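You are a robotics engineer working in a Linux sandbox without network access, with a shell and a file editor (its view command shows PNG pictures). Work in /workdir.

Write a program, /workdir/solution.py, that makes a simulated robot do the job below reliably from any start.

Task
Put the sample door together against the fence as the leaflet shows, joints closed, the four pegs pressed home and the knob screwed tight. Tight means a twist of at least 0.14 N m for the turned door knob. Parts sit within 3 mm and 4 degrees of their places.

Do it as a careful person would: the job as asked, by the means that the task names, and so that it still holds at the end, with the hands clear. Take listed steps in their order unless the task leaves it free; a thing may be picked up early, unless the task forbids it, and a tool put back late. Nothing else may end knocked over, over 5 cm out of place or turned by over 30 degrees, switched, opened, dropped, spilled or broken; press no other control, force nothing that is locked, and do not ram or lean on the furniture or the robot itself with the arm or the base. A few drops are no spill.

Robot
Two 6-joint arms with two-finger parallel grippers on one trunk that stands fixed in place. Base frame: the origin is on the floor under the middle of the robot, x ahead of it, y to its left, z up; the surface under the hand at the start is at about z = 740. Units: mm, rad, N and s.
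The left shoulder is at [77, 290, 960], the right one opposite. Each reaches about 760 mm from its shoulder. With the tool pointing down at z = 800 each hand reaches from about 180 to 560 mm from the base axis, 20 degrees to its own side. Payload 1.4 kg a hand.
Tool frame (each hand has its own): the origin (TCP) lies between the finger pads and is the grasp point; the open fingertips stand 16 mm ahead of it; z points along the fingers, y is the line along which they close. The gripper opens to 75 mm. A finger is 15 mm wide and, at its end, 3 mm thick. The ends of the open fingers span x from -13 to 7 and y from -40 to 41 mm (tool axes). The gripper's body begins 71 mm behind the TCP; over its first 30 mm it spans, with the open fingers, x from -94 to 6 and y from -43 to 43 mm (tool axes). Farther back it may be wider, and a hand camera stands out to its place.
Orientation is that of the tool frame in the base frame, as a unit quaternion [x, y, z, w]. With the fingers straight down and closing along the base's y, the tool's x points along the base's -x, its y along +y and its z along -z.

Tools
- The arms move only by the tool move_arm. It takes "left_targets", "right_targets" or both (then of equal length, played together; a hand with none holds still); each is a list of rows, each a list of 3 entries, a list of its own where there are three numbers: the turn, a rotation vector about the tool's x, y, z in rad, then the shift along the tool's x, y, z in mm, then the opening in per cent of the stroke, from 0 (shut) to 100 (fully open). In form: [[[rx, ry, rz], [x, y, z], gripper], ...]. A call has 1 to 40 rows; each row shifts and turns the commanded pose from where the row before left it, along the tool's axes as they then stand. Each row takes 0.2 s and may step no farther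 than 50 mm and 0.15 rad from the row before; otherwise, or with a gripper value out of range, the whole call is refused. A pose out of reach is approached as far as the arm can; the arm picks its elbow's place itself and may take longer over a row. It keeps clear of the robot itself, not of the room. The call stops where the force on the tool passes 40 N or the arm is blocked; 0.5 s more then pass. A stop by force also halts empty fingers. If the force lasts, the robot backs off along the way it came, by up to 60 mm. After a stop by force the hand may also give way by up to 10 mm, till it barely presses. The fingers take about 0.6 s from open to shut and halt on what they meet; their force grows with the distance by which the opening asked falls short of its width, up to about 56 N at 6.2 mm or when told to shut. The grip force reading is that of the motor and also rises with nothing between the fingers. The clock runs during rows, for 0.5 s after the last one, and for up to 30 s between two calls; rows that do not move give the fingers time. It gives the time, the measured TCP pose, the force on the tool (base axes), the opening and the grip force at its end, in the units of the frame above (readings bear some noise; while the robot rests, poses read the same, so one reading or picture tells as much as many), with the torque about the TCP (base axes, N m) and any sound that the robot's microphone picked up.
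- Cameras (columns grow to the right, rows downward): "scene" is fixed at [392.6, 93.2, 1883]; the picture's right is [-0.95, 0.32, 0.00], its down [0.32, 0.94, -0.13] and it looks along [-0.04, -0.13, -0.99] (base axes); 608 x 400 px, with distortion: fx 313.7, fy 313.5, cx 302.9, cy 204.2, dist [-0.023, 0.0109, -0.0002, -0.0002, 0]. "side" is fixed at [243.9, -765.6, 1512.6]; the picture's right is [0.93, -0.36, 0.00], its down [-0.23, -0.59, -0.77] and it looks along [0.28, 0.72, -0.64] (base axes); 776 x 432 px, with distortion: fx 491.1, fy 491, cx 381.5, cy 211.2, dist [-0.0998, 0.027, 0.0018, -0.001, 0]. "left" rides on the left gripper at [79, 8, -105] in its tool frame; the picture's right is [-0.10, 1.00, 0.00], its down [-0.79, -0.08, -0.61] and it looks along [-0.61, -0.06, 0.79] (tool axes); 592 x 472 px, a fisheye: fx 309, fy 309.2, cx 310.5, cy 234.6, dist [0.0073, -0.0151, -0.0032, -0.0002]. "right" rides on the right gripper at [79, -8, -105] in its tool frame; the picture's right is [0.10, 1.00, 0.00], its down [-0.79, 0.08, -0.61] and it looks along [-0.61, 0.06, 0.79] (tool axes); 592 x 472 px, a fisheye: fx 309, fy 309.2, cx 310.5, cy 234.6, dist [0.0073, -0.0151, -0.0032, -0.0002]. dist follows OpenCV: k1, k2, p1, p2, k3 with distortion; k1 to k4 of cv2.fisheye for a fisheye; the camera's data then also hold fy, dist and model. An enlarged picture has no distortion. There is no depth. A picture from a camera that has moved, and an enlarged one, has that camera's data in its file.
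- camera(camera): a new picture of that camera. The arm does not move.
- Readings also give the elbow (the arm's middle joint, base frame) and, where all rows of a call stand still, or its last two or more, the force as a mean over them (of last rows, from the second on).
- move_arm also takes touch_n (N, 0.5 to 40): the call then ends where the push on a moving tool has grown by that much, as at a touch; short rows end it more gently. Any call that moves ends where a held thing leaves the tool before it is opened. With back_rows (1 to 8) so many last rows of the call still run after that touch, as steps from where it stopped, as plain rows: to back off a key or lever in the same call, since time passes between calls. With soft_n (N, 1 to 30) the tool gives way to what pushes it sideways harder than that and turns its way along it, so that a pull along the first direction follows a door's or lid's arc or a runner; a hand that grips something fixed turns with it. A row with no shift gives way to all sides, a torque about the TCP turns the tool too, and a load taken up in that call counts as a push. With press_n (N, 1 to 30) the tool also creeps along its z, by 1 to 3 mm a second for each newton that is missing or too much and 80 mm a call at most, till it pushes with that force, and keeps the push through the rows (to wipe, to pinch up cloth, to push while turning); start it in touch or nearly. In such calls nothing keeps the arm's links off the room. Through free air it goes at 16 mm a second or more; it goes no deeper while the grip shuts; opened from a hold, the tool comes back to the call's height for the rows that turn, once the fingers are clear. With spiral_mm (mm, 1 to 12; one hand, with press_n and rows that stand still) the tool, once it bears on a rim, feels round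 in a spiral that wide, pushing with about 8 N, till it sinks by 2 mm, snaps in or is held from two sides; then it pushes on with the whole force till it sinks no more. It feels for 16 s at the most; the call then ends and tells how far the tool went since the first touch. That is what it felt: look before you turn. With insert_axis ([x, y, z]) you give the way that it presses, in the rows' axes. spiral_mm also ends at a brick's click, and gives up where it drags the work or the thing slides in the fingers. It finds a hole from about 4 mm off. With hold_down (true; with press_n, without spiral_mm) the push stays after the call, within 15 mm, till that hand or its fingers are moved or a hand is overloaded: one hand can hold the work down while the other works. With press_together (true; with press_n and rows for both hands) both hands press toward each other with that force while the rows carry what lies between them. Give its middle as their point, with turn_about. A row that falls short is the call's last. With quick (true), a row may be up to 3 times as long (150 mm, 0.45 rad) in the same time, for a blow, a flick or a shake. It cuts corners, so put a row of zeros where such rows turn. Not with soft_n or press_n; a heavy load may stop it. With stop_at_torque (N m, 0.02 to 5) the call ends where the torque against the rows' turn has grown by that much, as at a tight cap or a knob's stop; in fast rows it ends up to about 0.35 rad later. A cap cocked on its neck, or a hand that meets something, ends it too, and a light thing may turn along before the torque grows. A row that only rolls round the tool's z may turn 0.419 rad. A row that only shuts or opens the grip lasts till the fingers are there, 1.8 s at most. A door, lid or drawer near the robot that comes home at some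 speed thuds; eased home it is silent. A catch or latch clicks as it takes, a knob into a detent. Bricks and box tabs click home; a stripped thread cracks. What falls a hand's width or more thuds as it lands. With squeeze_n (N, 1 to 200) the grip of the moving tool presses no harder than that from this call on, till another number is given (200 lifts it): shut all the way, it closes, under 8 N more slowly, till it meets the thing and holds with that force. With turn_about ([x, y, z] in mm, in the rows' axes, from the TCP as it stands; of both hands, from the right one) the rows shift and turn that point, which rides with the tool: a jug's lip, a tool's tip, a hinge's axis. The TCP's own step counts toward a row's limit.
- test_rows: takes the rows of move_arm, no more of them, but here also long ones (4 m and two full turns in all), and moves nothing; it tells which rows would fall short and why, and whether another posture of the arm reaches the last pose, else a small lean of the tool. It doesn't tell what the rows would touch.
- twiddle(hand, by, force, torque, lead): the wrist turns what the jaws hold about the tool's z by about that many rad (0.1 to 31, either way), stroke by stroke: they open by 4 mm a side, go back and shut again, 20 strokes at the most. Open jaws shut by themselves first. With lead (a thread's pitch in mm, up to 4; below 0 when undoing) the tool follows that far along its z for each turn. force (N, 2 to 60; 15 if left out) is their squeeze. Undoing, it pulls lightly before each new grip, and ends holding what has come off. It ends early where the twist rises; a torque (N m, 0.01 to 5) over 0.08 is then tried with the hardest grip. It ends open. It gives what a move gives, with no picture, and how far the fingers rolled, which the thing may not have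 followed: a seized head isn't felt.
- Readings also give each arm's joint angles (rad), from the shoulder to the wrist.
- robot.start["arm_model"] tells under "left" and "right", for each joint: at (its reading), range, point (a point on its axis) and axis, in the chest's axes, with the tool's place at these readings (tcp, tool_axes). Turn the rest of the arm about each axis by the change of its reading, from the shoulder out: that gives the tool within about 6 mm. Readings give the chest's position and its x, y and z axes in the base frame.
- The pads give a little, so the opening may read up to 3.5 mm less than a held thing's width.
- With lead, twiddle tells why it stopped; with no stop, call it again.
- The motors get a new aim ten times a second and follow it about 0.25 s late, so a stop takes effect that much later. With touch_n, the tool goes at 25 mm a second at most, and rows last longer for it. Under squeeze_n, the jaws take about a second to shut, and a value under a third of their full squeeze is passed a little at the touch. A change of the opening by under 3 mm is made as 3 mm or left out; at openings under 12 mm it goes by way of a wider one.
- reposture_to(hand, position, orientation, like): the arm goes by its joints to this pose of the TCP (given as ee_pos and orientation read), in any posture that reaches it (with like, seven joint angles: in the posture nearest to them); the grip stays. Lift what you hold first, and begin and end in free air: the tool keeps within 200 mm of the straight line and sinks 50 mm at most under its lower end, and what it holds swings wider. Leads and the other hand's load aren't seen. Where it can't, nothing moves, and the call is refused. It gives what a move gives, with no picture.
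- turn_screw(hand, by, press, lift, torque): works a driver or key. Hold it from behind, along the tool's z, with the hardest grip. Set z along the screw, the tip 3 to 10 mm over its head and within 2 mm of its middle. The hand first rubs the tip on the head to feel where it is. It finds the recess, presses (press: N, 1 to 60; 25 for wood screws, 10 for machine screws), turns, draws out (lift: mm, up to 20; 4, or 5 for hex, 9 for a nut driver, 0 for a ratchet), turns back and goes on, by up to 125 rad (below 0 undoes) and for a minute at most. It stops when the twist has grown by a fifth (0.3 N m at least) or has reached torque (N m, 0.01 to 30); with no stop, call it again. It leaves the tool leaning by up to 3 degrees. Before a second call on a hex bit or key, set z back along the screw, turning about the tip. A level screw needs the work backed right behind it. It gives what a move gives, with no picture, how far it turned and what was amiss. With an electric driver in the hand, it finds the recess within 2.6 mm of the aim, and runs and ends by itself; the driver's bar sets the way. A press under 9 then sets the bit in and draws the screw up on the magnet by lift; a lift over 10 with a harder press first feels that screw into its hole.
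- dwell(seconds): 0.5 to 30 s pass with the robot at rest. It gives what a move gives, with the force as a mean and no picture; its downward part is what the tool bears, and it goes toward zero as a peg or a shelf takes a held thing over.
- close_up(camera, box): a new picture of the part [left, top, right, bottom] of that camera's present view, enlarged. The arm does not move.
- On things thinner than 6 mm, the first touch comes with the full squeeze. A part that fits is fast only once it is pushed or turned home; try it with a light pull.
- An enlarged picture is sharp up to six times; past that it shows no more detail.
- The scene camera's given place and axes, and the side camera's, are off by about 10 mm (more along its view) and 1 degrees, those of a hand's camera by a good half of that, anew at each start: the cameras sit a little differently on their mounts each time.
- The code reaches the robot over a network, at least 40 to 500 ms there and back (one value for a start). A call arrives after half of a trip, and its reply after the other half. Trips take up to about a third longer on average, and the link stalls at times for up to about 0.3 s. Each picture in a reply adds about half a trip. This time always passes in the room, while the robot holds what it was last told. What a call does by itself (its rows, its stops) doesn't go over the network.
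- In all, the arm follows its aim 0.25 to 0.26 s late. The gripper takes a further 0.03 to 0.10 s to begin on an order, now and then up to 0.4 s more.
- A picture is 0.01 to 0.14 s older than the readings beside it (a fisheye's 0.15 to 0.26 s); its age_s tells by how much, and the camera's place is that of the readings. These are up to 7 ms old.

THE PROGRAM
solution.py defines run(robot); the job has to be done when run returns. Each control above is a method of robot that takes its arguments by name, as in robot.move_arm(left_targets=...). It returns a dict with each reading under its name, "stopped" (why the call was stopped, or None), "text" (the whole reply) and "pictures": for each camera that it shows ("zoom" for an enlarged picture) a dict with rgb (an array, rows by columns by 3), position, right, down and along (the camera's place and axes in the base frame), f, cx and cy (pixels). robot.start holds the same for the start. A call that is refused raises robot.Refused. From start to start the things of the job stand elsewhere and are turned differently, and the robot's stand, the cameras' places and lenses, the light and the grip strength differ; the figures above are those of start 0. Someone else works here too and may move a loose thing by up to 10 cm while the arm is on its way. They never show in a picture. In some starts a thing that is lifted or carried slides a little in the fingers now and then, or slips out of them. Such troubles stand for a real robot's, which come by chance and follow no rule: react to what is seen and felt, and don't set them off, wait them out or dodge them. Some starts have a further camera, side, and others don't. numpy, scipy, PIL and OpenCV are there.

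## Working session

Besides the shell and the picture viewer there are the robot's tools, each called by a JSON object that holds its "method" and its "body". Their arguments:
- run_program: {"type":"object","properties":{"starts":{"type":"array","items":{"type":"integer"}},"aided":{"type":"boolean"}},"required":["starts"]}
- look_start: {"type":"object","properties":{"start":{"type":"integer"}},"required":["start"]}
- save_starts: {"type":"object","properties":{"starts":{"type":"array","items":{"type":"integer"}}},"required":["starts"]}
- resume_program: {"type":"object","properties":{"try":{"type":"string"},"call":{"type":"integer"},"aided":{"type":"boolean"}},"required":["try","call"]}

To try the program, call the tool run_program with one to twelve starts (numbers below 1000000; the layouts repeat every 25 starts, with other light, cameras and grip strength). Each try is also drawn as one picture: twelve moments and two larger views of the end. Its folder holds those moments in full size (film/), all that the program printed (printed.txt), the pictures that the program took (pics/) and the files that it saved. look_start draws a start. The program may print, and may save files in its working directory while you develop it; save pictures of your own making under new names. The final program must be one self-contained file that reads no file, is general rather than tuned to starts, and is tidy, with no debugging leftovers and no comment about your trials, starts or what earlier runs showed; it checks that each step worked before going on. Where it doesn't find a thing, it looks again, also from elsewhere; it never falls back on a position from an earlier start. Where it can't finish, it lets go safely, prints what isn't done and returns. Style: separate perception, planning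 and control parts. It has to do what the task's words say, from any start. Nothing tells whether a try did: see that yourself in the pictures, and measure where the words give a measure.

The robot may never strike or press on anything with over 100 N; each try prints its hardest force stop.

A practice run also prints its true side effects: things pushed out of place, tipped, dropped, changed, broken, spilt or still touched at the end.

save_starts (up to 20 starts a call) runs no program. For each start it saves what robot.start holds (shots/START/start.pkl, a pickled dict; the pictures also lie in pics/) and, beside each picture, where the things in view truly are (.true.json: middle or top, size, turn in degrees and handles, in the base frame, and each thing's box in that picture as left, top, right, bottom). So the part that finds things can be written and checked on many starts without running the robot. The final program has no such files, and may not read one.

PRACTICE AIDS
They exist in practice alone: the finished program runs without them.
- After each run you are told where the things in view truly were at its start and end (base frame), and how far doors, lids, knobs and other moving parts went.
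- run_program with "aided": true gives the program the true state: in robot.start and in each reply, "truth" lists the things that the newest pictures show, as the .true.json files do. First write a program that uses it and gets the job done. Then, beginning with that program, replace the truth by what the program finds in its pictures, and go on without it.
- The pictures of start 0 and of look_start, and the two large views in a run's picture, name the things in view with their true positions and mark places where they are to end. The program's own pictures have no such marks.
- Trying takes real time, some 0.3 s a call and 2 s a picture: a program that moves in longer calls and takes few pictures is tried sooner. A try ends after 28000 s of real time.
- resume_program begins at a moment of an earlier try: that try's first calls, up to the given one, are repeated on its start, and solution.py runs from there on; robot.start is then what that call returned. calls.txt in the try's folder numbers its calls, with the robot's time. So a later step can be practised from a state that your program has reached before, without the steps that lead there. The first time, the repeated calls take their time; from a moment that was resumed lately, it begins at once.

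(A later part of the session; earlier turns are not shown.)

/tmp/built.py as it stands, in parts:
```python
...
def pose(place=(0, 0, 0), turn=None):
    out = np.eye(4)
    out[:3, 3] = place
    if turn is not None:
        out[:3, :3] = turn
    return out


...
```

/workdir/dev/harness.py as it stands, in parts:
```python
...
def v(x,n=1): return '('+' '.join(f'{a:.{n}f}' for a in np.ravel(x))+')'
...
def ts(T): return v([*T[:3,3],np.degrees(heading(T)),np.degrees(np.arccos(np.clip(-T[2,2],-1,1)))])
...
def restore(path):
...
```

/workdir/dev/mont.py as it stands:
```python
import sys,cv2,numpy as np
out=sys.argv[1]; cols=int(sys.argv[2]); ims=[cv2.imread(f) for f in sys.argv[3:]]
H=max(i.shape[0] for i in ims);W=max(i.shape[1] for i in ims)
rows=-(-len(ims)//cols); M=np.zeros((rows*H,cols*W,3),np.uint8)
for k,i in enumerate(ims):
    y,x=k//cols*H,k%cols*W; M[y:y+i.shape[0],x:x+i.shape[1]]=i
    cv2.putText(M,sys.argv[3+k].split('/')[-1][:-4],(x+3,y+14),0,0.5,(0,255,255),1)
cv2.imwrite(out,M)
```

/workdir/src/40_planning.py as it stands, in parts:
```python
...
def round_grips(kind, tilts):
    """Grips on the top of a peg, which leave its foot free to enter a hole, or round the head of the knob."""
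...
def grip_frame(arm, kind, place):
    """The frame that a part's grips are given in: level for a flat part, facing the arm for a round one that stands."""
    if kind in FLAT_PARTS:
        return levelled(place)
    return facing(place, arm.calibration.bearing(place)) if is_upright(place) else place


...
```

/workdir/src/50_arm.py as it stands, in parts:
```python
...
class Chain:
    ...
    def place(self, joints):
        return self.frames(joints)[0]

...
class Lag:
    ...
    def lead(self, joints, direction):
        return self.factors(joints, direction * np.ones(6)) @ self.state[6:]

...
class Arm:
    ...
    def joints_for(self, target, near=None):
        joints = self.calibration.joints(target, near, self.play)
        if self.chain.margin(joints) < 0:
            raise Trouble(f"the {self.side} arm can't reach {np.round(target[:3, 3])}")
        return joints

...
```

View /tmp/m.png

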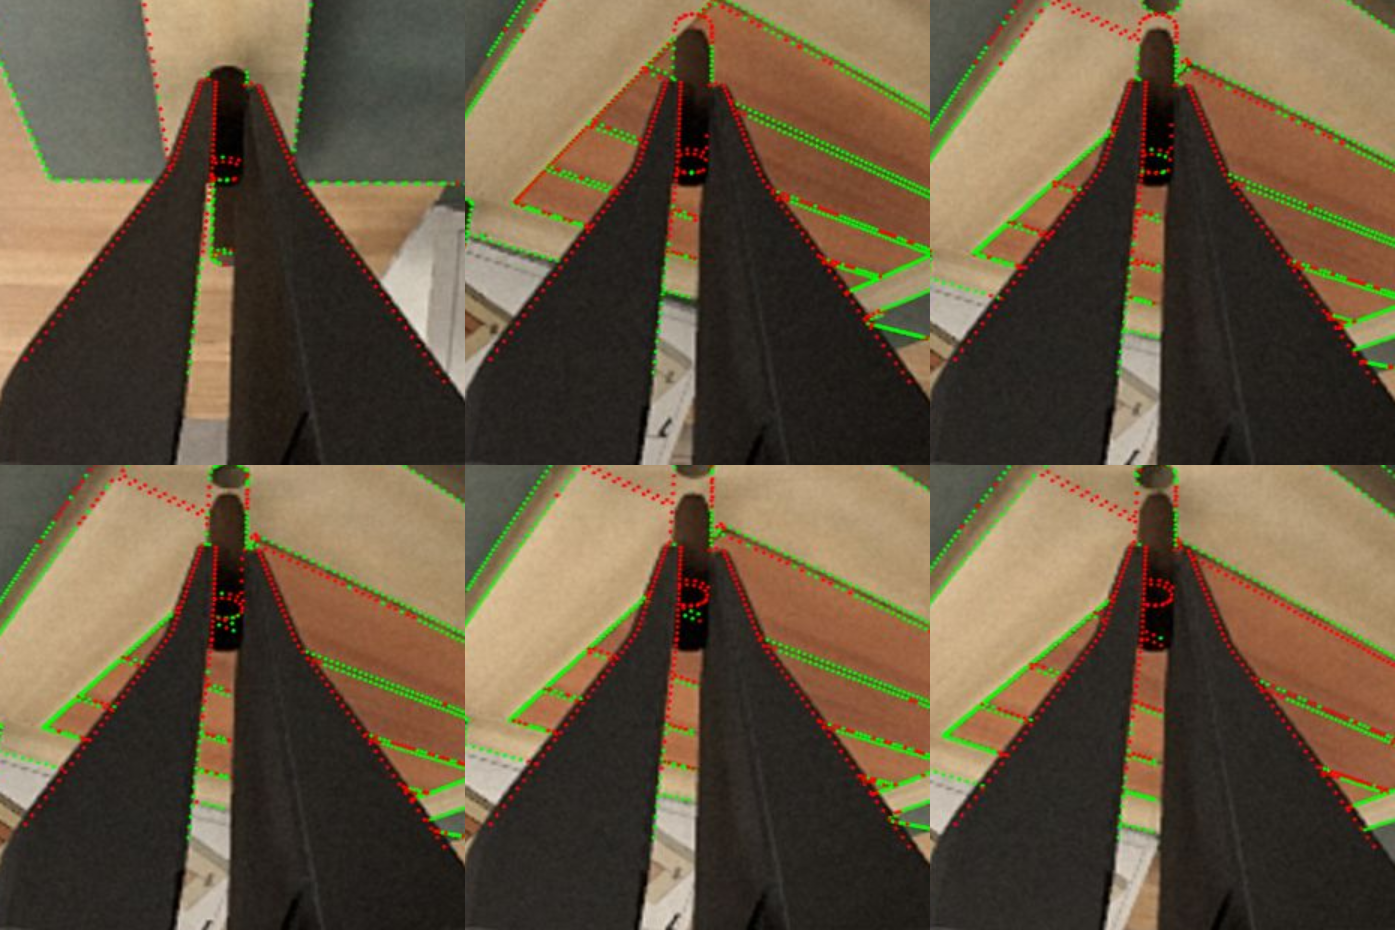

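```bash
cd /workdir && cat > dev/show.sh <<'E'
#!/bin/bash
# show.sh run from to [grep -v pattern]
awk -F'[][]' -v a=$2 -v b=$3 '$2>=a && $2<=b' /workdir/runs/$1/log.txt | grep -vE "DOOR|survey|inspect${4:+|$4}" | sed -E 's/ F\([^)]*\)//; s/ n[0-9] \|//; s/ d\(([^ ]+ [^ ]+ [^ ]+) [^)]*\)/ d(\1)/; s/ err \(([^ ]+ [^ ]+ [^ ]+) [^)]*\)/ e(\1)/; s/-0\.0/0/g; s/\.0([ )])/\1/g; s/; the commanded pose.*//' | cut -c1-${W:-170}
E
chmod +x dev/show.sh; grep "=====" runs/031_start12/log.txt | cut -c1-70; dev/show.sh 031_start11 505 565
```

```text
[42] ===== pushing the right rail home t=72 real=102
[52] ===== laying the left rail t=90 real=125
[126] ===== pushing the left rail home t=225 real=354
[136] ===== laying board 1 t=243 real=384
[203] ===== pushing board 1 home t=366 real=613
[221] ===== laying board 2 t=401 real=690
[244] ===== pushing board 2 home t=440 real=761
[261] ===== laying board 3 t=472 real=830
[285] ===== pushing board 3 home t=512 real=892
[301] ===== laying board 4 t=541 real=947
[354] ===== pushing board 4 home t=626 real=1123
[367] ===== squaring the rails for the tongued stile t=650 real=1170
[376] ===== squaring the rails for the tongued stile t=663 real=1187
[403] ===== laying the tongued stile t=703 real=1231
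[533] ===== laying the tongued stile t=886 real=1625
[570] ===== pushing the tongued stile home t=947 real=1737
[603] ===== pushing the tongued stile home t=993 real=1845
[635] ===== pushing the tongued stile home t=1039 real=1974
[668] ===== pushing the tongued stile home t=1084 real=2102
[700] ===== pushing the tongued stile home t=1125 real=2215
[724] ===== squaring the rails for the tongued stile t=1160 real=2288
[733] ===== pushing the tongued stile home t=1176 real=2302
[765] ===== pushing the tongued stile home t=1227 real=2429
[796] ===== pushing the tongued stile home t=1272 real=2540
[505] look #129 r (-65.9 -153.9 90.3 19.4 11.5) sh 0.81/1265 d(-1 1 0.4) peg (-58.9 -151.1 52.7 19.1 0.7) 0.70/40 T(0.1 -1.9 -0.2 122 0)
[506] line (-66.5 -152.8 43.2 19.6 10.8) e(-0.5 0.4 -0.8) load (-59.4 -150.4 6.3 18.9 0.2)
[507] look #130 r (-66 -153.7 43.9 19.2 11) sh 0.76/855 d(0 -0.5 -0.1) peg (-59.2 -151 6.3 19 0.5) 0.63/41 T(-0.6 -1 0.2 122 0)
[509] settle 2x left (1.2 1.6 1.3 0.1 0.2 0.9)
[510] look #131 r (-66.5 -153.3 39.5 18.7 10.7) sh 0.77/815 d(-0.5 0.3 -0.3) peg (-59.9 -150.7 1.9 18.5 0.5) 0.73/41 T(-1 -1.4 0.6 122 0)
[511] dip 2.5 -> (-60.7 -151 0.2 18.5 0.3)
[513] line (-67.2 -153.6 68.9 18.7 10.4) e(0 -0.2 0.1)
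[514] look #132 r (-67.1 -153.3 69.3 18.7 10.4) sh 0.82/1085 d(0.1 0.1 0.5) peg (-61.6 -151.3 0 18.5 0) 0.72/82 T(0.6 -0.7 -0.5 122 0)
[514] fetch peg left grip (-11.9 0 37.8 0 35) open 24 final True
[515] swing r (-283.1 -475.4 230.2 -61.1 3) e(0.7 0.1 -0.4)
[516] swing l (-68.3 -141.5 68.8 -55.6 35) e(6.7 -3.7 1.4)
[517] look #133 l (-76.1 -137.2 66.8 -55.9 35) sh 0.84/828 d(-1.1 0.6 -0.6) peg (-61.7 -151.8 0 18.5 0) 0.77/73 T(0.7 -0.2 -0.5 122 0)
[519] line (-68.4 -142 59.8 -55.6 35) e(10.3 -8.4 8.6)
[520] look #134 l (-78.8 -133.3 51 -56 33.4) sh 0.84/735 d(-0.1 0.2 -0.2) peg (-61.8 -151.7 0 18.5 0) 0.84/63 T(0.8 -0.3 -0.5 122 0)
[521] line (-68.5 -141.9 37.8 -55.6 35) e(6.9 -4.6 6.2)
[529] settle TROUBLE the left hand is held back by [ 8. -5. 10.] mm
[529] pick TROUBLE the left hand is held back by [ 8. -5. 10.] mm
[532] line (-76.6 -139.4 68.8 -56.1 35.9) e(6.5 -8.2 10.5)
[533] line (-83.1 -131.2 68.9 -56.3 34.3) e(1.1 -1.4 -0.3)
[534] swing l (-277.8 532.5 228.3 61.5 1.9) e(-2.8 -7.3 -0.7)
[539] swing r (-109.9 1 69.3 0 25) e(-3 0.3 -2.1)
[540] look #135 r (-106.6 0 71 0.1 24.8) sh 0.79/1461 d(0.3 -0.7 -0.3) tongued (-69.9 1.3 0 0 0) 0.87/403 T(0.4 -0.3 -0.5 0 0)
[542] line (-109.2 1.3 21.8 0 25) e(-1 -0.5 -0.7)
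[543] line (-103.3 1.9 21.7 0 25) e(2.8 -0.5 -0.5)
[544] line (-105 1.9 21.7 0 25) e(-1.7 -0.9 -1.3) f(8 0 0)
[545] line (-109.2 2.9 25.7 -0.8 25) e(0.5 2.4 0.7)
[546] line (-109.7 0.5 69.3 -1 24.8) e(-0.7 -1 -0.7)
[547] look #136 r (-109 2 70.2 -0.8 25) sh 0.79/1402 d(0 0.5 0.3) tongued (-69.7 0.8 0 0 0) 0.89/386 T(0.2 -0.8 -0.5 0 0)
[547] ===== pressing peg 2 home t=1020 real=1666
[547] fetch peg left grip (-11.9 0 37.8 0 35) open 24 final True
[547] fetch peg left grip (-11.9 0 37.8 0 35) open 24 final True
[548] swing r (-283.2 -475.5 230.1 -61.2 3.1) e(-0.9 -1.8 -0.3)
[549] swing l (-68.4 -141.7 68.9 -55.6 35) e(6.8 -9.2 5.1)
[550] look #137 l (-75.2 -132.6 64.2 -55.8 33.6) sh 0.81/817 d(-0.1 -0.2 0.4) peg (-61.7 -151.7 0 18.4 0) 0.75/57 T(0.7 -0.3 -0.5 122 0)
[552] line (-68.4 -141.9 59.8 -55.6 35) e(4.9 -6.8 4.8)
[553] look #138 l (-73.5 -135 54.8 -55.6 33.9) sh 0.83/741 d(-0.1 0.1 -0.2) peg (-61.7 -151.7 0 18.5 0) 0.81/53 T(0.7 -0.3 -0.5 122 0)
[554] line (-68.4 -141.9 37.8 -55.6 35) e(3.3 -3.9 2.4)
[562] settle TROUBLE the left hand is held back by [ 2. -3.  4.] mm
[562] pick TROUBLE the left hand is held back by [ 2. -3.  4.] mm
[565] line (-72.3 -137.6 68.8 -56 35.3) e(3.2 -4 2.5)
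```

```bash
cd /workdir && cat > /tmp/b.py <<'E'
import sys; sys.path.insert(0,'/workdir/dev')
from harness import *
j=restore('031_start11/cp_547.pkl'); arm=j.worker.arms[0]
g=round_grips('peg',(35,))[0]
for z in (0,22,31):
    P=pose((-61.7,-151.7,z)); T=grip_frame(arm,'peg',P)@g.tool; q=arm.joints_for(T); print(v(q,2),ts(arm.chain.place(q)), 'cmd',ts(arm.chain.place(q+arm.lag.lead(q,1))))
print(v(np.degrees(arm.lag.state[6:].reshape(4,6)),2), v(arm.lag.state[:6],3))
print(v(np.degrees(arm.calibration.state[12:18])))
E
python3 /tmp/b.py; dev/show.sh 031_start11 565 600 | head -30
```

```text
(0.97 0.99 1.17 0.34 1.58 -0.01) (393.7 -183.5 802.0 -55.7 37.0) cmd (383.0 -170.2 778.1 -55.0 32.1)
(0.97 0.95 1.14 0.40 1.58 -0.01) (393.8 -183.3 823.9 -55.7 37.0) cmd (383.5 -170.6 800.1 -55.0 32.1)
(0.97 0.94 1.12 0.43 1.58 -0.01) (393.8 -183.2 832.9 -55.7 37.0) cmd (383.6 -170.7 809.1 -55.0 32.1)
(-0.15 0.15 -0.79 0.40 0.04 0.11 0.00 0.02 -0.08 1.38 -0.32 -0.04 0.40 1.27 1.07 1.04 0.58 0.75 0.00 0.06 0.09 0.06 0.50 -0.01) (0.000 0.000 0.000 0.000 0.000 0.000)
(-0.9 -0.1 0.1 1.8 -1.1 0.8)
[565] line (-72.3 -137.6 68.8 -56 35.3) e(3.2 -4 2.5)
[566] swing l (-277.6 532.3 228.3 61.4 2) e(-4 -14.4 -5.9)
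[570] fetch peg left grip (-11.9 0 37.8 0 35) open 24 final True
[570] fetch peg left grip (-11.9 0 37.8 0 35) open 24 final True
[572] swing l (-68.4 -141.9 68.9 -55.6 35) e(1.8 -2.9 -3.1)
[573] look #139 l (-70.2 -138.9 72.1 -54.8 34.8) sh 0.82/851 d(0 0 0.2) peg (-61.6 -151.9 0 18.4 0) 0.73/70 T(0.6 -0.1 -0.5 122 0)
[575] line (-68.3 -142.1 59.8 -55.7 35) e(-1.3 1 -5.1)
[576] look #140 l (-66.7 -142.8 64.9 -56 35.7) sh 0.82/779 d(0.3 0.3 -0.1) peg (-61.6 -152 0 18.5 0) 0.75/60 T(0.6 0 -0.5 122 0)
[577] line (-68.3 -142.2 37.8 -55.7 35) e(3.4 -5.5 6.7)
[585] settle 8x left (0.3 -0.7 2.7 0.3 0.4 0.3)
[587] look #141 l (-68.5 -141.5 34.8 -55.9 35.4) sh 0.87/491 d(-0.1 0.1 -0.5) peg (-61.5 -151.8 -0.5 -55.7 0.2) 0.39/31 T(0.5 -0.2 1 122 0)
[587] pick peg opening 6.8 force 55.7
[588] line (-68.5 -141.5 54.8 -55.9 35.4) e(1.3 -1.7 3.9) load (-63 -150 15.5 -55.8 0.4)
[589] line (-69.8 -139.8 87.4 -56 35.1) e(1.3 -1.5 2.8) load (-64.4 -148.3 49.1 -55.8 0.8)
[590] swing l (95.8 115.6 87.3 -24.3 35.4) e(-4.3 -0.7 -5.1)
[591] look #142 l (100.9 117 92.2 -24.5 35.6) sh 0.88/615 d(0.9 0.7 -0.2) peg (112.9 111.7 57.9 -24.2 0.6) 0.59/46 T(-0.7 0.4 -0.4 153 1)
[592] line (94.8 115.9 57.8 -24.3 35.5) e(-3.3 -1.5 1.4) load (109.7 112.2 22 -24.3 0.5)
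[593] look #143 l (98.3 117.6 56.5 -24.6 35.2) sh 0.84/512 d(0.1 0.1 0.1) peg (109.9 112.4 22.2 -24.3 0.6) 0.60/43 T(-0.9 -0.2 0.3 153 1)
[599] settle 6x left (0.2 -0.4 -1.2 -0.6 -1.5 1.7)
[600] look #144 l (96.5 115.4 57.1 -26 33.8) sh 0.83/549 d(-0.2 -0.4 -0.3) peg (107.2 109.9 22.5 -25.8 1.6) 0.61/44 T(-0.6 0.3 0 151 2)
```

```bash
cd /workdir && W=200 dev/show.sh 031_start12 500 640 "fetch|settle" | grep -vE "^\[[0-9]+\] line" 
```

```text
[500] swing l (-153.2 0.6 68.3 0 25) e(-0.4 -1.9 -1.8)
[501] look #111 l (-153.9 3.2 69.5 0.1 24.9) sh 0.77/1880 d(-1 0.7 -0.6) tongued (-111.1 -0.8 0 -0.2 0) 0.88/399 T(-3.4 -2.2 -0.5 -180 0)
[506] look #112 l (-139.3 -1.1 22.2 0.1 25.3) sh 0.77/1022 d(-0.1 0.5 0.1) tongued (-99.3 -1.1 0 -0.3 0) 0.80/331 T(-3.2 -1.9 -0.5 -180 0)
[508] look #113 l (-138.1 1.4 20.6 0 24.8) sh 0.75/1002 d(-0.4 0.2 -0.1) tongued (-98.7 -1.3 0 -0.2 0) 0.82/328 T(-2.8 -1.6 -0.5 -180 0)
[510] look #114 l (-138.3 1.6 20.8 -0.3 24) sh 0.79/1015 d(-0.6 -0.1 -0.2) tongued (-98.7 -1.6 0 -0.1 0) 0.78/325 T(-2.8 -1.4 -0.5 -180 0)
[512] look #115 l (-138 1.7 20.7 -0.4 23.9) sh 0.76/1015 d(-0.5 -0.4 0) tongued (-98.5 -1.5 0 -0.1 0) 0.76/325 T(-3 -1.5 -0.5 -180 0)
[514] look #116 l (-138 1.8 20.9 -0.6 23.3) sh 0.79/1023 d(-0.4 -0.2 0.2) tongued (-98.6 -1.4 0 -0.1 0) 0.75/325 T(-2.9 -1.6 -0.5 -180 0)
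[516] look #117 l (-138.1 1.9 21.2 -0.6 22.9) sh 0.78/1031 d(-0.1 0.1 0) tongued (-98.6 -1.6 0 -0.1 0) 0.75/326 T(-2.9 -1.4 -0.5 -180 0)
[518] look #118 l (-138.1 2.3 21.2 -0.7 22.9) sh 0.77/1029 d(0.3 -0.1 0.3) tongued (-98.6 -1.3 0 -0.2 0) 0.72/324 T(-2.9 -1.7 0.5 -180 0)
[520] look #119 l (-138.3 2.7 21.3 -0.9 22.8) sh 0.79/1031 d(-0.1 -0.2 0.1) tongued (-98.6 -0.9 0 -0.2 0) 0.74/324 T(-2.9 -2.1 0.5 -180 0)
[522] look #120 l (-138.5 3.1 21.9 -0.9 22.8) sh 0.79/1038 d(0.8 -1 0.9) tongued (-98.5 -0.4 0 -0.2 0) 0.73/325 T(-3 -2.6 -0.5 -180 0)
[524] look #121 l (-138.5 3.1 21.8 -1.1 22.7) sh 0.80/1043 d(0.2 -0.3 0.4) tongued (-98.6 -0.7 0 -0.1 0) 0.76/326 T(-2.9 -2.2 0.5 -180 0)
[526] look #122 l (-138.6 3.2 21.9 -1.2 22.8) sh 0.80/1045 d(-0.2 -0.2 0.1) tongued (-98.5 -0.8 0 -0.1 0) 0.73/325 T(-3 -2.2 0.5 -180 0)
[528] look #123 l (-138.8 3.5 22.1 -1.4 23) sh 0.80/1043 d(-0.1 0 0) tongued (-98.5 -0.6 0 -0.1 0) 0.75/326 T(-3 -2.3 0.5 -180 0)
[533] look #124 l (-136.5 4.5 65.6 1.1 25.7) sh 0.73/1696 d(0.5 2 -0.5) tongued (-98.1 -14.6 0 -0.1 0) 0.62/379 T(-3.4 12.6 -0.5 -180 0)
[533] ===== laying the tongued stile t=886 real=1625
[534] swing l (-95.6 -13 67.9 -90.1 10) e(-0.1 -3.1 -0.6)
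[535] look #125 l (-95.2 -8.4 69 -89.3 9.5) sh 0.53/792 d(0.4 1.5 0.5) tongued (-101.7 -14.6 0 -0.2 0) 0.29/314 T(0.2 12.6 -0.5 -180 0) LOW tongu(-102 -15)0.29/314
[536] swing l (-100.6 -64.6 67 -90.2 0) e(0.1 -0.3 2)
[537] look #126 l (-100.7 -64.6 64.8 -90.6 0.1) sh 0.68/675 d(0 -0.4 -0.2) tongued (-97.8 -14.6 0 179.8 0) 0.44/241 T(1.3 12.6 -0.5 -180 0)
[538] swing l (-99.4 -13 67.9 -90.1 10) e(2.8 2 1.9)
[539] look #127 l (-102 -13.7 66.3 -90.3 9.1) sh 0.57/789 d(0.2 1.4 0.4) tongued (-101.9 -14.6 0 -0.2 0) 0.38/308 T(0.4 12.6 -0.5 -180 0) LOW tongu(-102 -15)0.38/308
[540] swing l (-100.7 -64.6 67 -90.1 0) e(-3.2 -1.4 -0.3)
[541] look #128 l (-97 -63.6 67.7 -90 0.7) sh 0.67/744 d(0.5 -0.5 0.4) tongued (-97.7 -14.6 0 179.7 0) 0.44/245 T(1.2 12.6 -0.5 -180 0)
[544] look #129 l (-100.5 -61.3 39.3 -90.1 0.6) sh 0.64/559 d(-0.2 0.7 -0.4) tongued (-97.6 -14.6 0 179.7 0) 0.40/234 T(1.1 12.6 -0.5 -180 0) LOW tongu(-98 -15)0.40/234
[551] look #130 l (-100.5 -64 20.4 -90.5 0.8) sh 0.83/231 d(-0.4 -0.2 0) tongued (-98.5 -14.8 0.1 179.8 1.2) 0.46/180 T(0.7 12.8 0.4 -180 0)
[551] pick tongued stile opening 42.6 force 54.9
[554] swing l (-109.7 49.6 71.2 89.6 0.3) e(4.2 -0.5 3.7)
[555] look #131 l (-113.1 51.1 68.3 89.4 1.1) sh 0.78/433 d(0.9 1 0.8) tongued (-115.7 2.2 47.7 -0.4 1.1) 0.45/187 T(1.2 -14.9 -2.2 0 2)
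[559] look #132 l (-111.4 51.1 25.4 89.9 0.8) sh 0.78/316 d(-0.1 0.4 -0.2) tongued (-113.6 1.9 5.7 0.2 0.3) 0.46/188 T(2.1 -14.8 -1.2 0 1)
[562] look #133 l (-106.6 48.8 24.3 90 0.8) sh 0.73/330 d(0.7 -0.2 0.4) tongued (-108.4 -0.6 5.2 0.3 0.9) 0.47/186 T(1.1 -14.5 -1.7 0 0)
[564] look #134 l (-107.8 49.3 22.1 89.6 0.6) sh 0.77/318 d(0.1 0.1 -0.1) tongued (-110.1 -0.1 2.8 -0.1 0.6) 0.47/187 T(0.7 -13.9 -1.3 0 0)
[565] dip 3.4 -> (-110.9 0.2 0.9 -0.1 0.3)
[566] dip 1.5 -> (-111 0 1 -0.1 0.3)
[567] dip 1.6 -> (-110.9 0.2 0.9 -0.1 0.3)
[570] look #135 l (-105.9 48.6 68.9 89.5 0.8) sh 0.67/714 d(0 -0.6 0.2) tongued (-111.4 0.2 0 -0.3 0) 0.48/252 T(0.9 -14.1 -0.5 0 0)
[570] ===== pushing the tongued stile home t=947 real=1737
[571] swing l (-150.7 0.4 68.3 -0.3 25) e(-2.9 -2.6 0.8)
[572] look #136 l (-148.6 3.3 67.3 0.4 24.7) sh 0.72/1825 d(-0.8 0.4 -0.1) tongued (-111.7 0.2 0 -0.3 0) 0.67/401 T(1.2 -14.2 -0.5 0 0)
[578] look #137 l (-140.8 -5.9 26.2 -1 25.6) sh 0.76/1110 d(-0.5 0.3 -0.1) tongued (-105.5 0.4 0 -1.3 0) 0.64/338 T(2 -15.3 -0.5 -1 0)
[580] look #138 l (-136.6 -5.5 26.3 -1.1 25.6) sh 0.75/1137 d(-0.3 0 0) tongued (-101.4 1 0 -1.5 0) 0.53/338 T(1.9 -16 -0.5 -1 0)
[582] look #139 l (-136.6 -5.6 26.6 -1 24.7) sh 0.77/1105 d(-0.2 -0.1 0.1) tongued (-101.4 1.5 0 -1.4 0) 0.58/338 T(1.9 -16.5 -0.5 -1 0)
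[584] look #140 l (-136.2 -5.5 26.6 -1.1 24.4) sh 0.66/1105 d(-0.4 -0.2 -0.1) tongued (-101 2 0 -1.5 0) 0.61/338 T(1.5 -16.9 -0.5 -1 0)
[586] look #141 l (-136.1 -5.9 27.2 -1.1 23.5) sh 0.68/1107 d(-0.3 0.1 0.1) tongued (-101.2 2.3 0 -1.4 0) 0.60/343 T(1.7 -17.2 -0.5 -1 0)
[588] look #142 l (-136.2 -5.9 27.3 -1.1 23.4) sh 0.68/1104 d(-0.1 0.1 0) tongued (-101.1 2.6 0 -1.4 0) 0.62/340 T(1.6 -17.5 -0.5 -1 0)
[590] look #143 l (-136.1 -6 27.9 -1.2 22.7) sh 0.68/1113 d(-0.3 0.2 -0.1) tongued (-101 2.2 0 -1.4 0) 0.60/341 T(1.5 -17.1 -0.5 -1 0)
[592] look #144 l (-136.2 -6.1 28.2 -1.2 22.5) sh 0.68/1120 d(0 0.3 0) tongued (-100.9 2.4 0 -1.5 0) 0.59/343 T(1.4 -17.4 -0.5 -1 0)
[594] look #145 l (-136.3 -5.9 28.3 -1.2 22.4) sh 0.70/1121 d(0 0.4 0) tongued (-101 2.6 0 -1.4 0) 0.61/343 T(1.5 -17.6 -0.5 -1 0)
[596] look #146 l (-136.3 -6.1 28.6 -1.3 22.4) sh 0.70/1126 d(-0.1 0.2 0) tongued (-100.9 2.8 0 -1.4 0) 0.61/344 T(1.4 -18.7 -0.5 -1 0)
[598] look #147 l (-136.3 -6.5 29.1 -1.4 22.6) sh 0.71/1149 d(-0.2 0.2 0) tongued (-101 2.4 0 -1.4 0) 0.58/344 T(1.5 -18.3 -0.5 -1 0)
[600] look #148 l (-136.3 -6.7 29.3 -1.3 22.8) sh 0.67/1158 d(0.1 0.3 0) tongued (-100.9 1.9 0 -1.4 0) 0.59/343 T(1.4 -17.8 -0.5 -1 0)
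[603] look #149 l (-137.8 -20.2 71.1 -1.8 25.4) sh 0.70/1834 d(0.6 0 0.1) tongued (-100.8 1.9 0 -1.4 0) 0.58/388 T(1.3 -17.8 -0.5 -1 0)
[603] ===== pushing the tongued stile home t=993 real=1845
[604] swing l (-140.1 2.8 68.3 -1.4 25) e(2.9 4.2 -0.1)
[605] look #150 l (-142.9 -1.7 68.6 -2.1 24.9) sh 0.72/1786 d(0.1 -0.4 0.3) tongued (-100.9 2.4 0 -1.4 0) 0.63/379 T(1.4 -18.4 -0.5 -1 0)
[610] look #151 l (-137.4 1.6 23.1 -1.2 24) sh 0.73/1064 d(-0.8 0 -0.3) tongued (-101.4 3.4 0 -1.5 0) 0.50/334 T(1.9 -19.4 -0.5 -1 0)
[612] look #152 l (-137.1 1.3 23.7 -1.2 23.2) sh 0.65/1068 d(-0.5 0 -0.1) tongued (-101.1 3.1 0 -1.5 0) 0.60/333 T(1.6 -19 -0.5 -1 0)
[614] look #153 l (-137.1 1.2 24.2 -1.2 22.6) sh 0.66/1075 d(-0.2 0.3 -0.1) tongued (-101.2 2.1 0 -1.4 0) 0.59/335 T(1.7 -18 -0.5 -1 0)
[616] look #154 l (-137.2 1.1 24.5 -1.2 22.3) sh 0.66/1075 d(0 0.4 -0.1) tongued (-101.1 1.3 0 -1.4 0) 0.59/335 T(1.6 -17.2 -0.5 -1 0)
[618] look #155 l (-137.6 1 24.8 -1 22.2) sh 0.70/1079 d(-0.3 0.1 0) tongued (-101.3 1.7 0 -1.4 0) 0.57/336 T(1.8 -17.7 -0.5 -1 0)
[620] look #156 l (-137.7 0.9 25.1 -1 22.4) sh 0.66/1076 d(0.3 0.4 0.1) tongued (-101.1 1.8 0 -1.4 0) 0.58/333 T(1.6 -17.7 -0.5 -1 0)
[622] look #157 l (-138 0.6 25.3 -0.9 22.4) sh 0.70/1075 d(-0.3 0 -0.1) tongued (-101.1 1.6 0 -1.4 0) 0.59/329 T(1.6 -17.5 -0.5 -1 0)
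[624] look #158 l (-137.9 0.2 25.5 -0.9 22.5) sh 0.68/1081 d(-0.2 0.1 0) tongued (-101.1 1.1 0 -1.4 0) 0.60/335 T(1.6 -18.1 -0.5 -1 0)
[626] look #159 l (-138.1 -6.5 25.6 -1 22.3) sh 0.67/1083 d(0 -0.2 0.2) tongued (-101.2 1.4 0 -1.6 0) 0.57/335 T(0.7 -23.3 -0.5 -1 0)
[628] look #160 l (-138 -6.9 25.7 -1 22.3) sh 0.66/1087 d(-0.1 0.2 -0.1) tongued (-101.2 1.9 0 -1.7 0) 0.57/336 T(0.7 -23.8 -0.5 -1 0)
[630] look #161 l (-138.1 -6.9 25.9 -1.1 22.2) sh 0.68/1086 d(0 0.3 0.1) tongued (-101.2 1.9 0 -1.6 0) 0.58/338 T(0.7 -23.8 -0.5 -1 0)
[632] look #162 l (-138.3 -11.6 26 -1 22.5) sh 0.67/1074 d(0 0.1 0.1) tongued (-101.2 1 0 -1.7 0) 0.57/340 T(0.7 -26 -0.5 -2 0)
[635] look #163 l (-138.7 -24.5 69.6 -1.6 25.2) sh 0.70/1840 d(1 -0.7 0.7) tongued (-101.1 1 0 -1.6 0) 0.58/386 T(0.6 -25.9 -0.5 -2 0)
[635] ===== pushing the tongued stile home t=1039 real=1974
[636] swing l (-140.3 2.1 68.3 -1.6 25) e(0.3 1.5 1)
[637] look #164 l (-141 1.3 67 -1.8 24.8) sh 0.72/1775 d(-0.3 0.6 -0.3) tongued (-101.2 1 0 -1.6 0) 0.59/379 T(0.7 -25.9 -0.5 -2 0)
```

```bash
cd /workdir && cat src/35_search.py; W=200 dev/show.sh 031_start12 403 500 "settle|\] line" | head -40; python3 dev/mont.py /tmp/m.png 2 runs/031_start12/v111.jpg runs/031_start12/v124.jpg runs/031_start12/v127.jpg runs/031_start12/v136.jpg
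```

```text
# ----------------------------------------------------------------------------
# Perception: finding things
# ----------------------------------------------------------------------------

LOOSE_PARTS = {"grooved stile": 1, "tongued stile": 1, "rail": 2, "board": 4, "knob": 1, "peg": 4}
SEARCH_HALF = KIT_HALF + (130, 150)
FOUND = 0.4
FIXED_CAMERA = np.diag(spread(0.01, 0.001) ** 2)


def level_doubt(shift, turn_deg):
    """The doubt of a thing that is known to stand squarely on something level."""
    return spread(shift, turn_deg, 0.05, 0.03)


def ground(bodies, points):
    """The height of whatever lies highest at these places."""
    sky = np.array([0, 0, 5e4])
    rays = unit(points.reshape(-1, 3) * (1, 1, 0) - sky)
    reach = cast(bodies, sky, rays)[0]
    return np.maximum(sky[2] + reach * rays[:, 2], -KIT_HEIGHT).reshape(points.shape[:-1])


def resting(kind, x, y, yaw, bodies):
    """How a thing with its middle over (x, y) would lie on the kit, the table and these bodies."""
    shape = SHAPES[kind]
    if kind not in FLAT_PARTS:
        height = float(ground(bodies, np.array([x, y, 0.0])))
        return Body(kind, flat(x, y, yaw, height), level_doubt(3, 0.01))
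    sole = shape.corners[shape.corners[:, 2] < 0.1]
    xs, ys = (np.linspace(low, high, int((high - low) / 6) + 2) for low, high in zip(sole.min(0)[:2], sole.max(0)[:2]))
    sole = np.array(box(xs, ys, (0,))) - (0, 0, THICKNESS / 2)
    rolls, pitches = np.radians(np.arange(-39, 40, 3)), np.radians(np.arange(-12, 12.1, 1.5))
    leans = [(a, b, 0) for a in rolls for b in pitches] if len(xs) > len(ys) else [(b, a, 0) for a in rolls for b in pitches]
    turns = rotation((0, 0, yaw)) @ rotation(leans)
    points = np.einsum("kij,nj->kni", turns, sole) + (x, y, 0)
    heights = (ground(bodies, points) - points[..., 2]).max(axis=1)
    best = np.argmin(heights + np.linalg.norm(leans, axis=1))
    place = pose((x, y, heights[best]), turns[best]) @ pose((0, 0, -THICKNESS / 2))
    near_edge = abs(np.max(np.abs((x, y)) - KIT_HALF)) < 6
    sure = lean_of(place) < 0.01 and not near_edge
    return Body(kind, place, level_doubt(3, 2) if sure else spread(4, 3, 4, 9))


def plan_view(views, bodies, material, height, cell):
    """A map from above of where the views show a material that none of the bodies accounts for."""
    xs, ys = (np.arange(-half, half, cell) for half in SEARCH_HALF)
    points = np.stack(np.meshgrid(xs, ys, [height], indexing="ij"), axis=-1).reshape(-1, 3)
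    total, count = np.zeros(len(points)), np.full(len(points), 1e-6)
    for view in views:
        pixels = view.pixels(points)
        shown = np.flatnonzero(view.shows(pixels))
        belief = sample(view.belief[material], pixels[shown])
        likely = belief > 0.1
        eye = view.pose[:3, 3]
        met = cast(bodies + view.riders, eye, unit(points[shown[likely]] - eye))[2]
        belief[likely] *= ~np.isin(met, (material, BLACK))
        total[shown] += belief
        count[shown] += 1
    return (total / count).reshape(len(xs), len(ys)).astype(np.float32)


def stencil(shape, place, cell, border):
    """Weights that take the mean over a shape's outline from above, less the mean of a border round it."""
    half = int((np.linalg.norm(shape.high - shape.low) / 2 + border) / cell) + 2
    inside = np.zeros((2 * half + 1,) * 2, np.uint8)
    for solid in shape.solids:
        corners = (carry(place, solid.corners)[:, 1::-1] / cell + half) * 16
        cv2.fillConvexPoly(inside, cv2.convexHull(corners.round().astype(np.int32)), 1, shift=4)
    away = cv2.distanceTransform(1 - inside, cv2.DIST_L2, 3) * cell
    rim = (away > 0.3 * border) & (away <= border)
    return (inside / inside.sum() - rim / rim.sum()).astype(np.float32)


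def peaks(chart, cell, shape, lying, yaws, border, count):
    """The best places (score, x, y, yaw) for a shape on a map."""
    scores = np.array([cv2.filter2D(chart, -1, stencil(shape, flat(0, 0, yaw) @ lying, cell, border),
                                    borderType=cv2.BORDER_CONSTANT) for yaw in yaws])
    best = scores.max(axis=0)
    found = []
    for _ in range(count):
        i, j = np.unravel_index(best.argmax(), best.shape)
        found.append((best[i, j], i * cell - SEARCH_HALF[0], j * cell - SEARCH_HALF[1], yaws[scores[:, i, j].argmax()]))
        cv2.circle(best, (int(j), int(i)), int(25 / cell), -1.0, -1)
    return found


def find_kit(picture, guess):
    """A view of the kit from a fixed camera, found from a guess of the kit's pose in the base frame."""
    kit = Body("kit", np.eye(4))
    view = View(picture, inverse(guess) @ stated_pose(picture), np.diag(spread(20, 1.0) ** 2))
    view.balance([kit])
    chart = sum(plan_view([view], [], material, 0, 5) for material in (FELT, PINE, CEDAR))
    score, x, y, yaw = peaks(chart, 5, kit.shape, np.eye(4), np.radians(np.arange(-20, 21, 2)), 25, 1)[0]
    view.move(inverse(flat(x, y, yaw)) @ view.pose)
    view.balance([kit])
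    view.covariance = about_origin(view.pose, np.diag(spread(6, 1.0, 12, 1.0) ** 2))
    Fit(view, [kit], [kit], {}, (5, 4, 3, 2))
    return view if score > 0.3 else None


def about_origin(place, covariance):
    """The covariance of a pose that rides on a frame with the given covariance."""
    lever = np.vstack([motion(place[None, :3, 3], np.zeros(3))[0], np.eye(6)[3:]])
    return lever @ covariance @ lever.T + FIXED_CAMERA


def examine(view, bodies, body):
    """Fit one body to a view whose camera is known. Tells how well it fits, from 0 to 1."""
    covariance, view.covariance = view.covariance, FIXED_CAMERA
    everything = bodies + view.riders + [body] * (body not in bodies)
    prior = body.pose
    place_body(view, everything, body)
    fit = Fit(view, everything, [body], {body: prior}, (4, 3, 2))
    view.covariance = covariance
    return fit.shares[body] * math.sqrt(standing_out(view, everything, body) or 0.0)


def clearest(views, point):
    return min(views, key=lambda view: np.max(np.abs(view.pixels(point) / view.size - 0.5)))


def reversed_body(body):
    """A flat part turned end for end in its place."""
    return Body(body.kind, body.pose @ flat(0, 0, math.pi), body.doubt)


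def guesses(views, bodies, kind, count):
    """Poses in which a missing thing may lie, by the outline of its colour."""
    shape = SHAPES[kind]
    material = shape.solids[0].material
    yaws = np.radians(np.arange(0, 180, 5))
    if kind in FLAT_PARTS:
        chart = plan_view(views, bodies, material, THICKNESS - 4, 2.5)
        for score, x, y, yaw in peaks(chart, 2.5, shape, np.eye(4), yaws, 12, count):
            if score > 0.25:
                options = [resting(kind, x, y, yaw, bodies[:1])]
                if any(overlap(options[0], other) for other in bodies[1:]):
                    options.append(resting(kind, x, y, yaw, bodies))
                yield options + [reversed_body(option) for option in options]
        return
    chart = plan_view(views, bodies, material, shape.high[0], 1.5)
    lying = pose((0, 0, shape.high[0]), rotation((0, math.pi / 2, 0))) @ pose(-shape.middle)
    for score, x, y, yaw in peaks(chart, 1.5, shape, lying, yaws[::3], 8, count):
        if score > 0.2:
            eye = clearest(views, np.array([x, y, 0])).pose[:3, 3]
            foot = eye + (np.array([x, y, shape.high[0]]) - eye) * (eye[2] - shape.middle[2]) / (eye[2] - shape.high[0])
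            upright = resting(kind, foot[0], foot[1], 0, bodies)
            height = float(ground(bodies, np.array([x, y, 0.0])))
            yield [upright] + [Body(kind, flat(x, y, yaw + turn, height) @ lying, spread(2.5, 8))
                               for turn in (0, math.pi)]


def overlap(body, other):
    """Whether two bodies claim the same room."""
    if np.linalg.norm(body.middle - other.middle) < 6:
        return True
    core = body.middle + 0.6 * (carry(body.pose, body.shape.points) - body.middle)
    return depth_in(other, core).max() > 2


def search(views, bodies, kind, missing):
    """Find up to so many things of a kind that the bodies don't account for."""
    rated = []
    for options in guesses(views, bodies, kind, missing + 2):
        view = clearest(views, options[0].middle)
        rated.append(max(((examine(view, bodies, body), body) for body in options), key=lambda pair: pair[0]))
    found = []
    for score, body in sorted(rated, key=lambda pair: -pair[0]):
        if score > FOUND and not any(overlap(body, other) for other in found):
            found.append(body)
    return found[:missing]
[403] look #92 l (-74.2 109.2 68.7 1.1 27.2) sh 0.74/1418 d(0.3 0.1 -0.2) rail (20.9 111.4 0 -179.8 0) 0.87/231 T(0.1 -1.4 0 -180 0)
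[403] ===== laying the tongued stile t=703 real=1231
[403] fetch tongued stile right grip (5.5 -1 17.6 91 19.4) open 59 final False
[404] swing l (-332 434.3 231.4 61.5 3.7) e(0.3 1.9 -2.5)
[405] swing r (-166.6 -352.5 67.4 -78.2 19.4) e(-4.1 2.3 2.9)
[406] look #93 r (-161.3 -353.3 65.5 -77.9 19.8) sh 0.74/818 d(1.2 1.6 1) tongued (-156.6 -352.8 -3.5 -169.4 21.9) 0.71/190 T(0.3 0.2 1 -170 19)
[406] fetch tongued stile right grip (-1 0.8 19.2 -89.2 20.1) open 59 final False
[407] swing r (-164.6 -352.1 67.2 -78.6 20.1) e(-3.5 -1.5 1.2)
[408] look #94 r (-160.8 -350.7 66.4 -78.2 20.4) sh 0.72/832 d(0.4 -0.1 0.4) tongued (-160.7 -352.3 -9.7 11.4 15.5) 0.51/193 T(-1.8 -0.6 5 -170 19)
[411] look #95 r (-158.9 -352.2 31.5 -77.1 20.7) sh 0.74/714 d(1.1 0.2 0.7) tongued (-160.4 -351.3 -6.5 11.5 16.8) 0.61/155 T(-1.8 -1.8 1.9 -170 19)
[417] look #96 r (-166.6 -350.4 12.8 -80.7 18.9) sh 0.79/493 d(-0.7 -0.9 -0.2) tongued (-161.7 -350.7 -8.3 4.9 14.8) 0.66/126 T(-5 -3.3 -1.3 -175 48)
[417] pick tongued stile opening 41.8 force 55.2
[420] look #97 r (-166 -349.8 75.4 -81.4 18.7) sh 0.83/594 d(0.5 0.7 0.7) tongued (-161.2 -349.6 53.5 7.2 12.2) 0.48/151 T(-5.1 -5.5 -3.2 -173 49)
[421] swing r (-120 -269.8 73.4 -88.8 6.6) e(0.1 1.1 -2.4)
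[422] look #98 r (-122 -272 75.8 -88.7 6.7) sh 0.81/600 d(-1.9 -1.1 0) tongued (-122 -272.1 53.5 0 0.6) 0.38/199 T(-5.4 -6 -1.1 -180 37)
[425] look #99 r (-121 -271 29.7 -88.8 5.7) sh 0.80/277 d(0 -1.2 0.4) tongued (-121.4 -270.8 7.6 -0.1 0.4) 0.45/200 T(-5.2 -6.3 -1.1 -180 36)
[434] look #100 r (-120.9 -270.9 29.4 -88.9 5.8) sh 0.79/277 d(-0.3 0.3 0.2) tongued (-121.3 -270.6 7.3 -0.1 0.5) 0.44/198 T(-5.2 -5.6 -0.8 -180 36)
[443] look #101 r (-120.6 -270.7 29.6 -88.9 5.8) sh 0.81/277 d(0 0.1 0.1) tongued (-121 -270.1 7.5 -0.1 0.5) 0.46/197 T(-5.5 -6.1 -1 -180 36)
[452] dip 8.1 -> (-121.1 -269.9 7 0 0.5)
[453] dip 7.6 -> (-121 -269.9 7.1 -0.1 0.5)
[454] dip 7.7 -> (-121 -269.9 7.1 -0.1 0.5)
[457] look #102 r (-115.2 -269.3 69.3 -88.9 6.3) sh 0.57/801 d(0.5 0.6 0.3) tongued (-115.9 -270 0 0.6 0) 0.13/287 T(0.4 -6 -0.5 -180 0) LOW tongu(-116 -270)0.13/287
[457] fetch tongued stile right grip (2.5 -2.9 20.3 90 20) open 59 final True
[459] swing r (-113.4 -272.9 68.3 90.6 20) e(-0.5 -2.1 -2.2)
[460] look #103 r (-113.4 -269.8 72.1 90.5 20.2) sh 0.60/988 d(-0.6 1.1 1.6) tongued (-114.6 -272.5 0 0.1 0) 0.52/283 T(-0.9 -3.5 -0.5 -180 0)
[463] look #104 r (-110.6 -275 41.9 90.2 20) sh 0.50/875 d(0.4 0.1 1) tongued (-114.2 -272.7 0 0.2 0) 0.36/306 T(-1.3 -3.3 -0.5 -180 0) LOW tongu(-114 -273)0.36/306
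[466] look #105 r (-115.2 -275.3 20.7 90.1 20.2) sh 0.55/347 d(-0.6 0.1 0.2) tongued (-115.7 -272.6 0.1 -0.1 0.8) 0.35/252 T(-1.9 -3.2 0.4 -180 0)
[466] pick tongued stile opening 42.6 force 54.8
[469] swing r (-111.7 -1.9 71.6 90.2 19.6) e(2.7 4.3 0.6)
[470] look #106 r (-114 -8.4 69.7 89.9 18.9) sh 0.80/356 d(0.4 -2.1 -1.3) tongued (-114.1 -5.9 50.1 -0.9 1.1) 0.42/235 T(-2.5 -3.9 -2.6 -180 2)
[473] look #107 r (-115.1 -4 25.4 91 17.9) sh 0.64/298 d(0.2 0.4 0.4) tongued (-116.1 -2.2 3.1 0.8 1.3) 0.46/261 T(-1.5 -4.1 0.4 -179 2)
[480] look #108 r (-113.1 -0.7 23.8 90.2 19.3) sh 0.70/328 d(-0.3 -0.4 -0.8) tongued (-113.8 1.7 1.2 0.1 0.6) 0.47/262 T(-1.6 -3.6 1.2 -180 2)
[488] look #109 r (-111.3 -2.6 25.2 90 18.8) sh 0.70/325 d(1.1 -1.3 -0.9) tongued (-111.9 -0.5 2.6 -0.2 0.6) 0.47/263 T(-1.4 -3.5 0.9 -180 2)
[491] dip 3.2 -> (-113 0.1 -1 -0.2 0.3)
[494] look #110 r (-110 -2 70.1 90.1 19.4) sh 0.70/867 d(0 -0.2 0.4) tongued (-114 0.5 0 0 0) 0.52/292 T(-0.5 -3.5 -0.5 -180 0)
[495] swing r (-327.2 -553.9 232.2 -59 3.4) e(-6.8 4.9 0.8)
[500] swing l (-153.2 0.6 68.3 0 25) e(-0.4 -1.9 -1.8)
```

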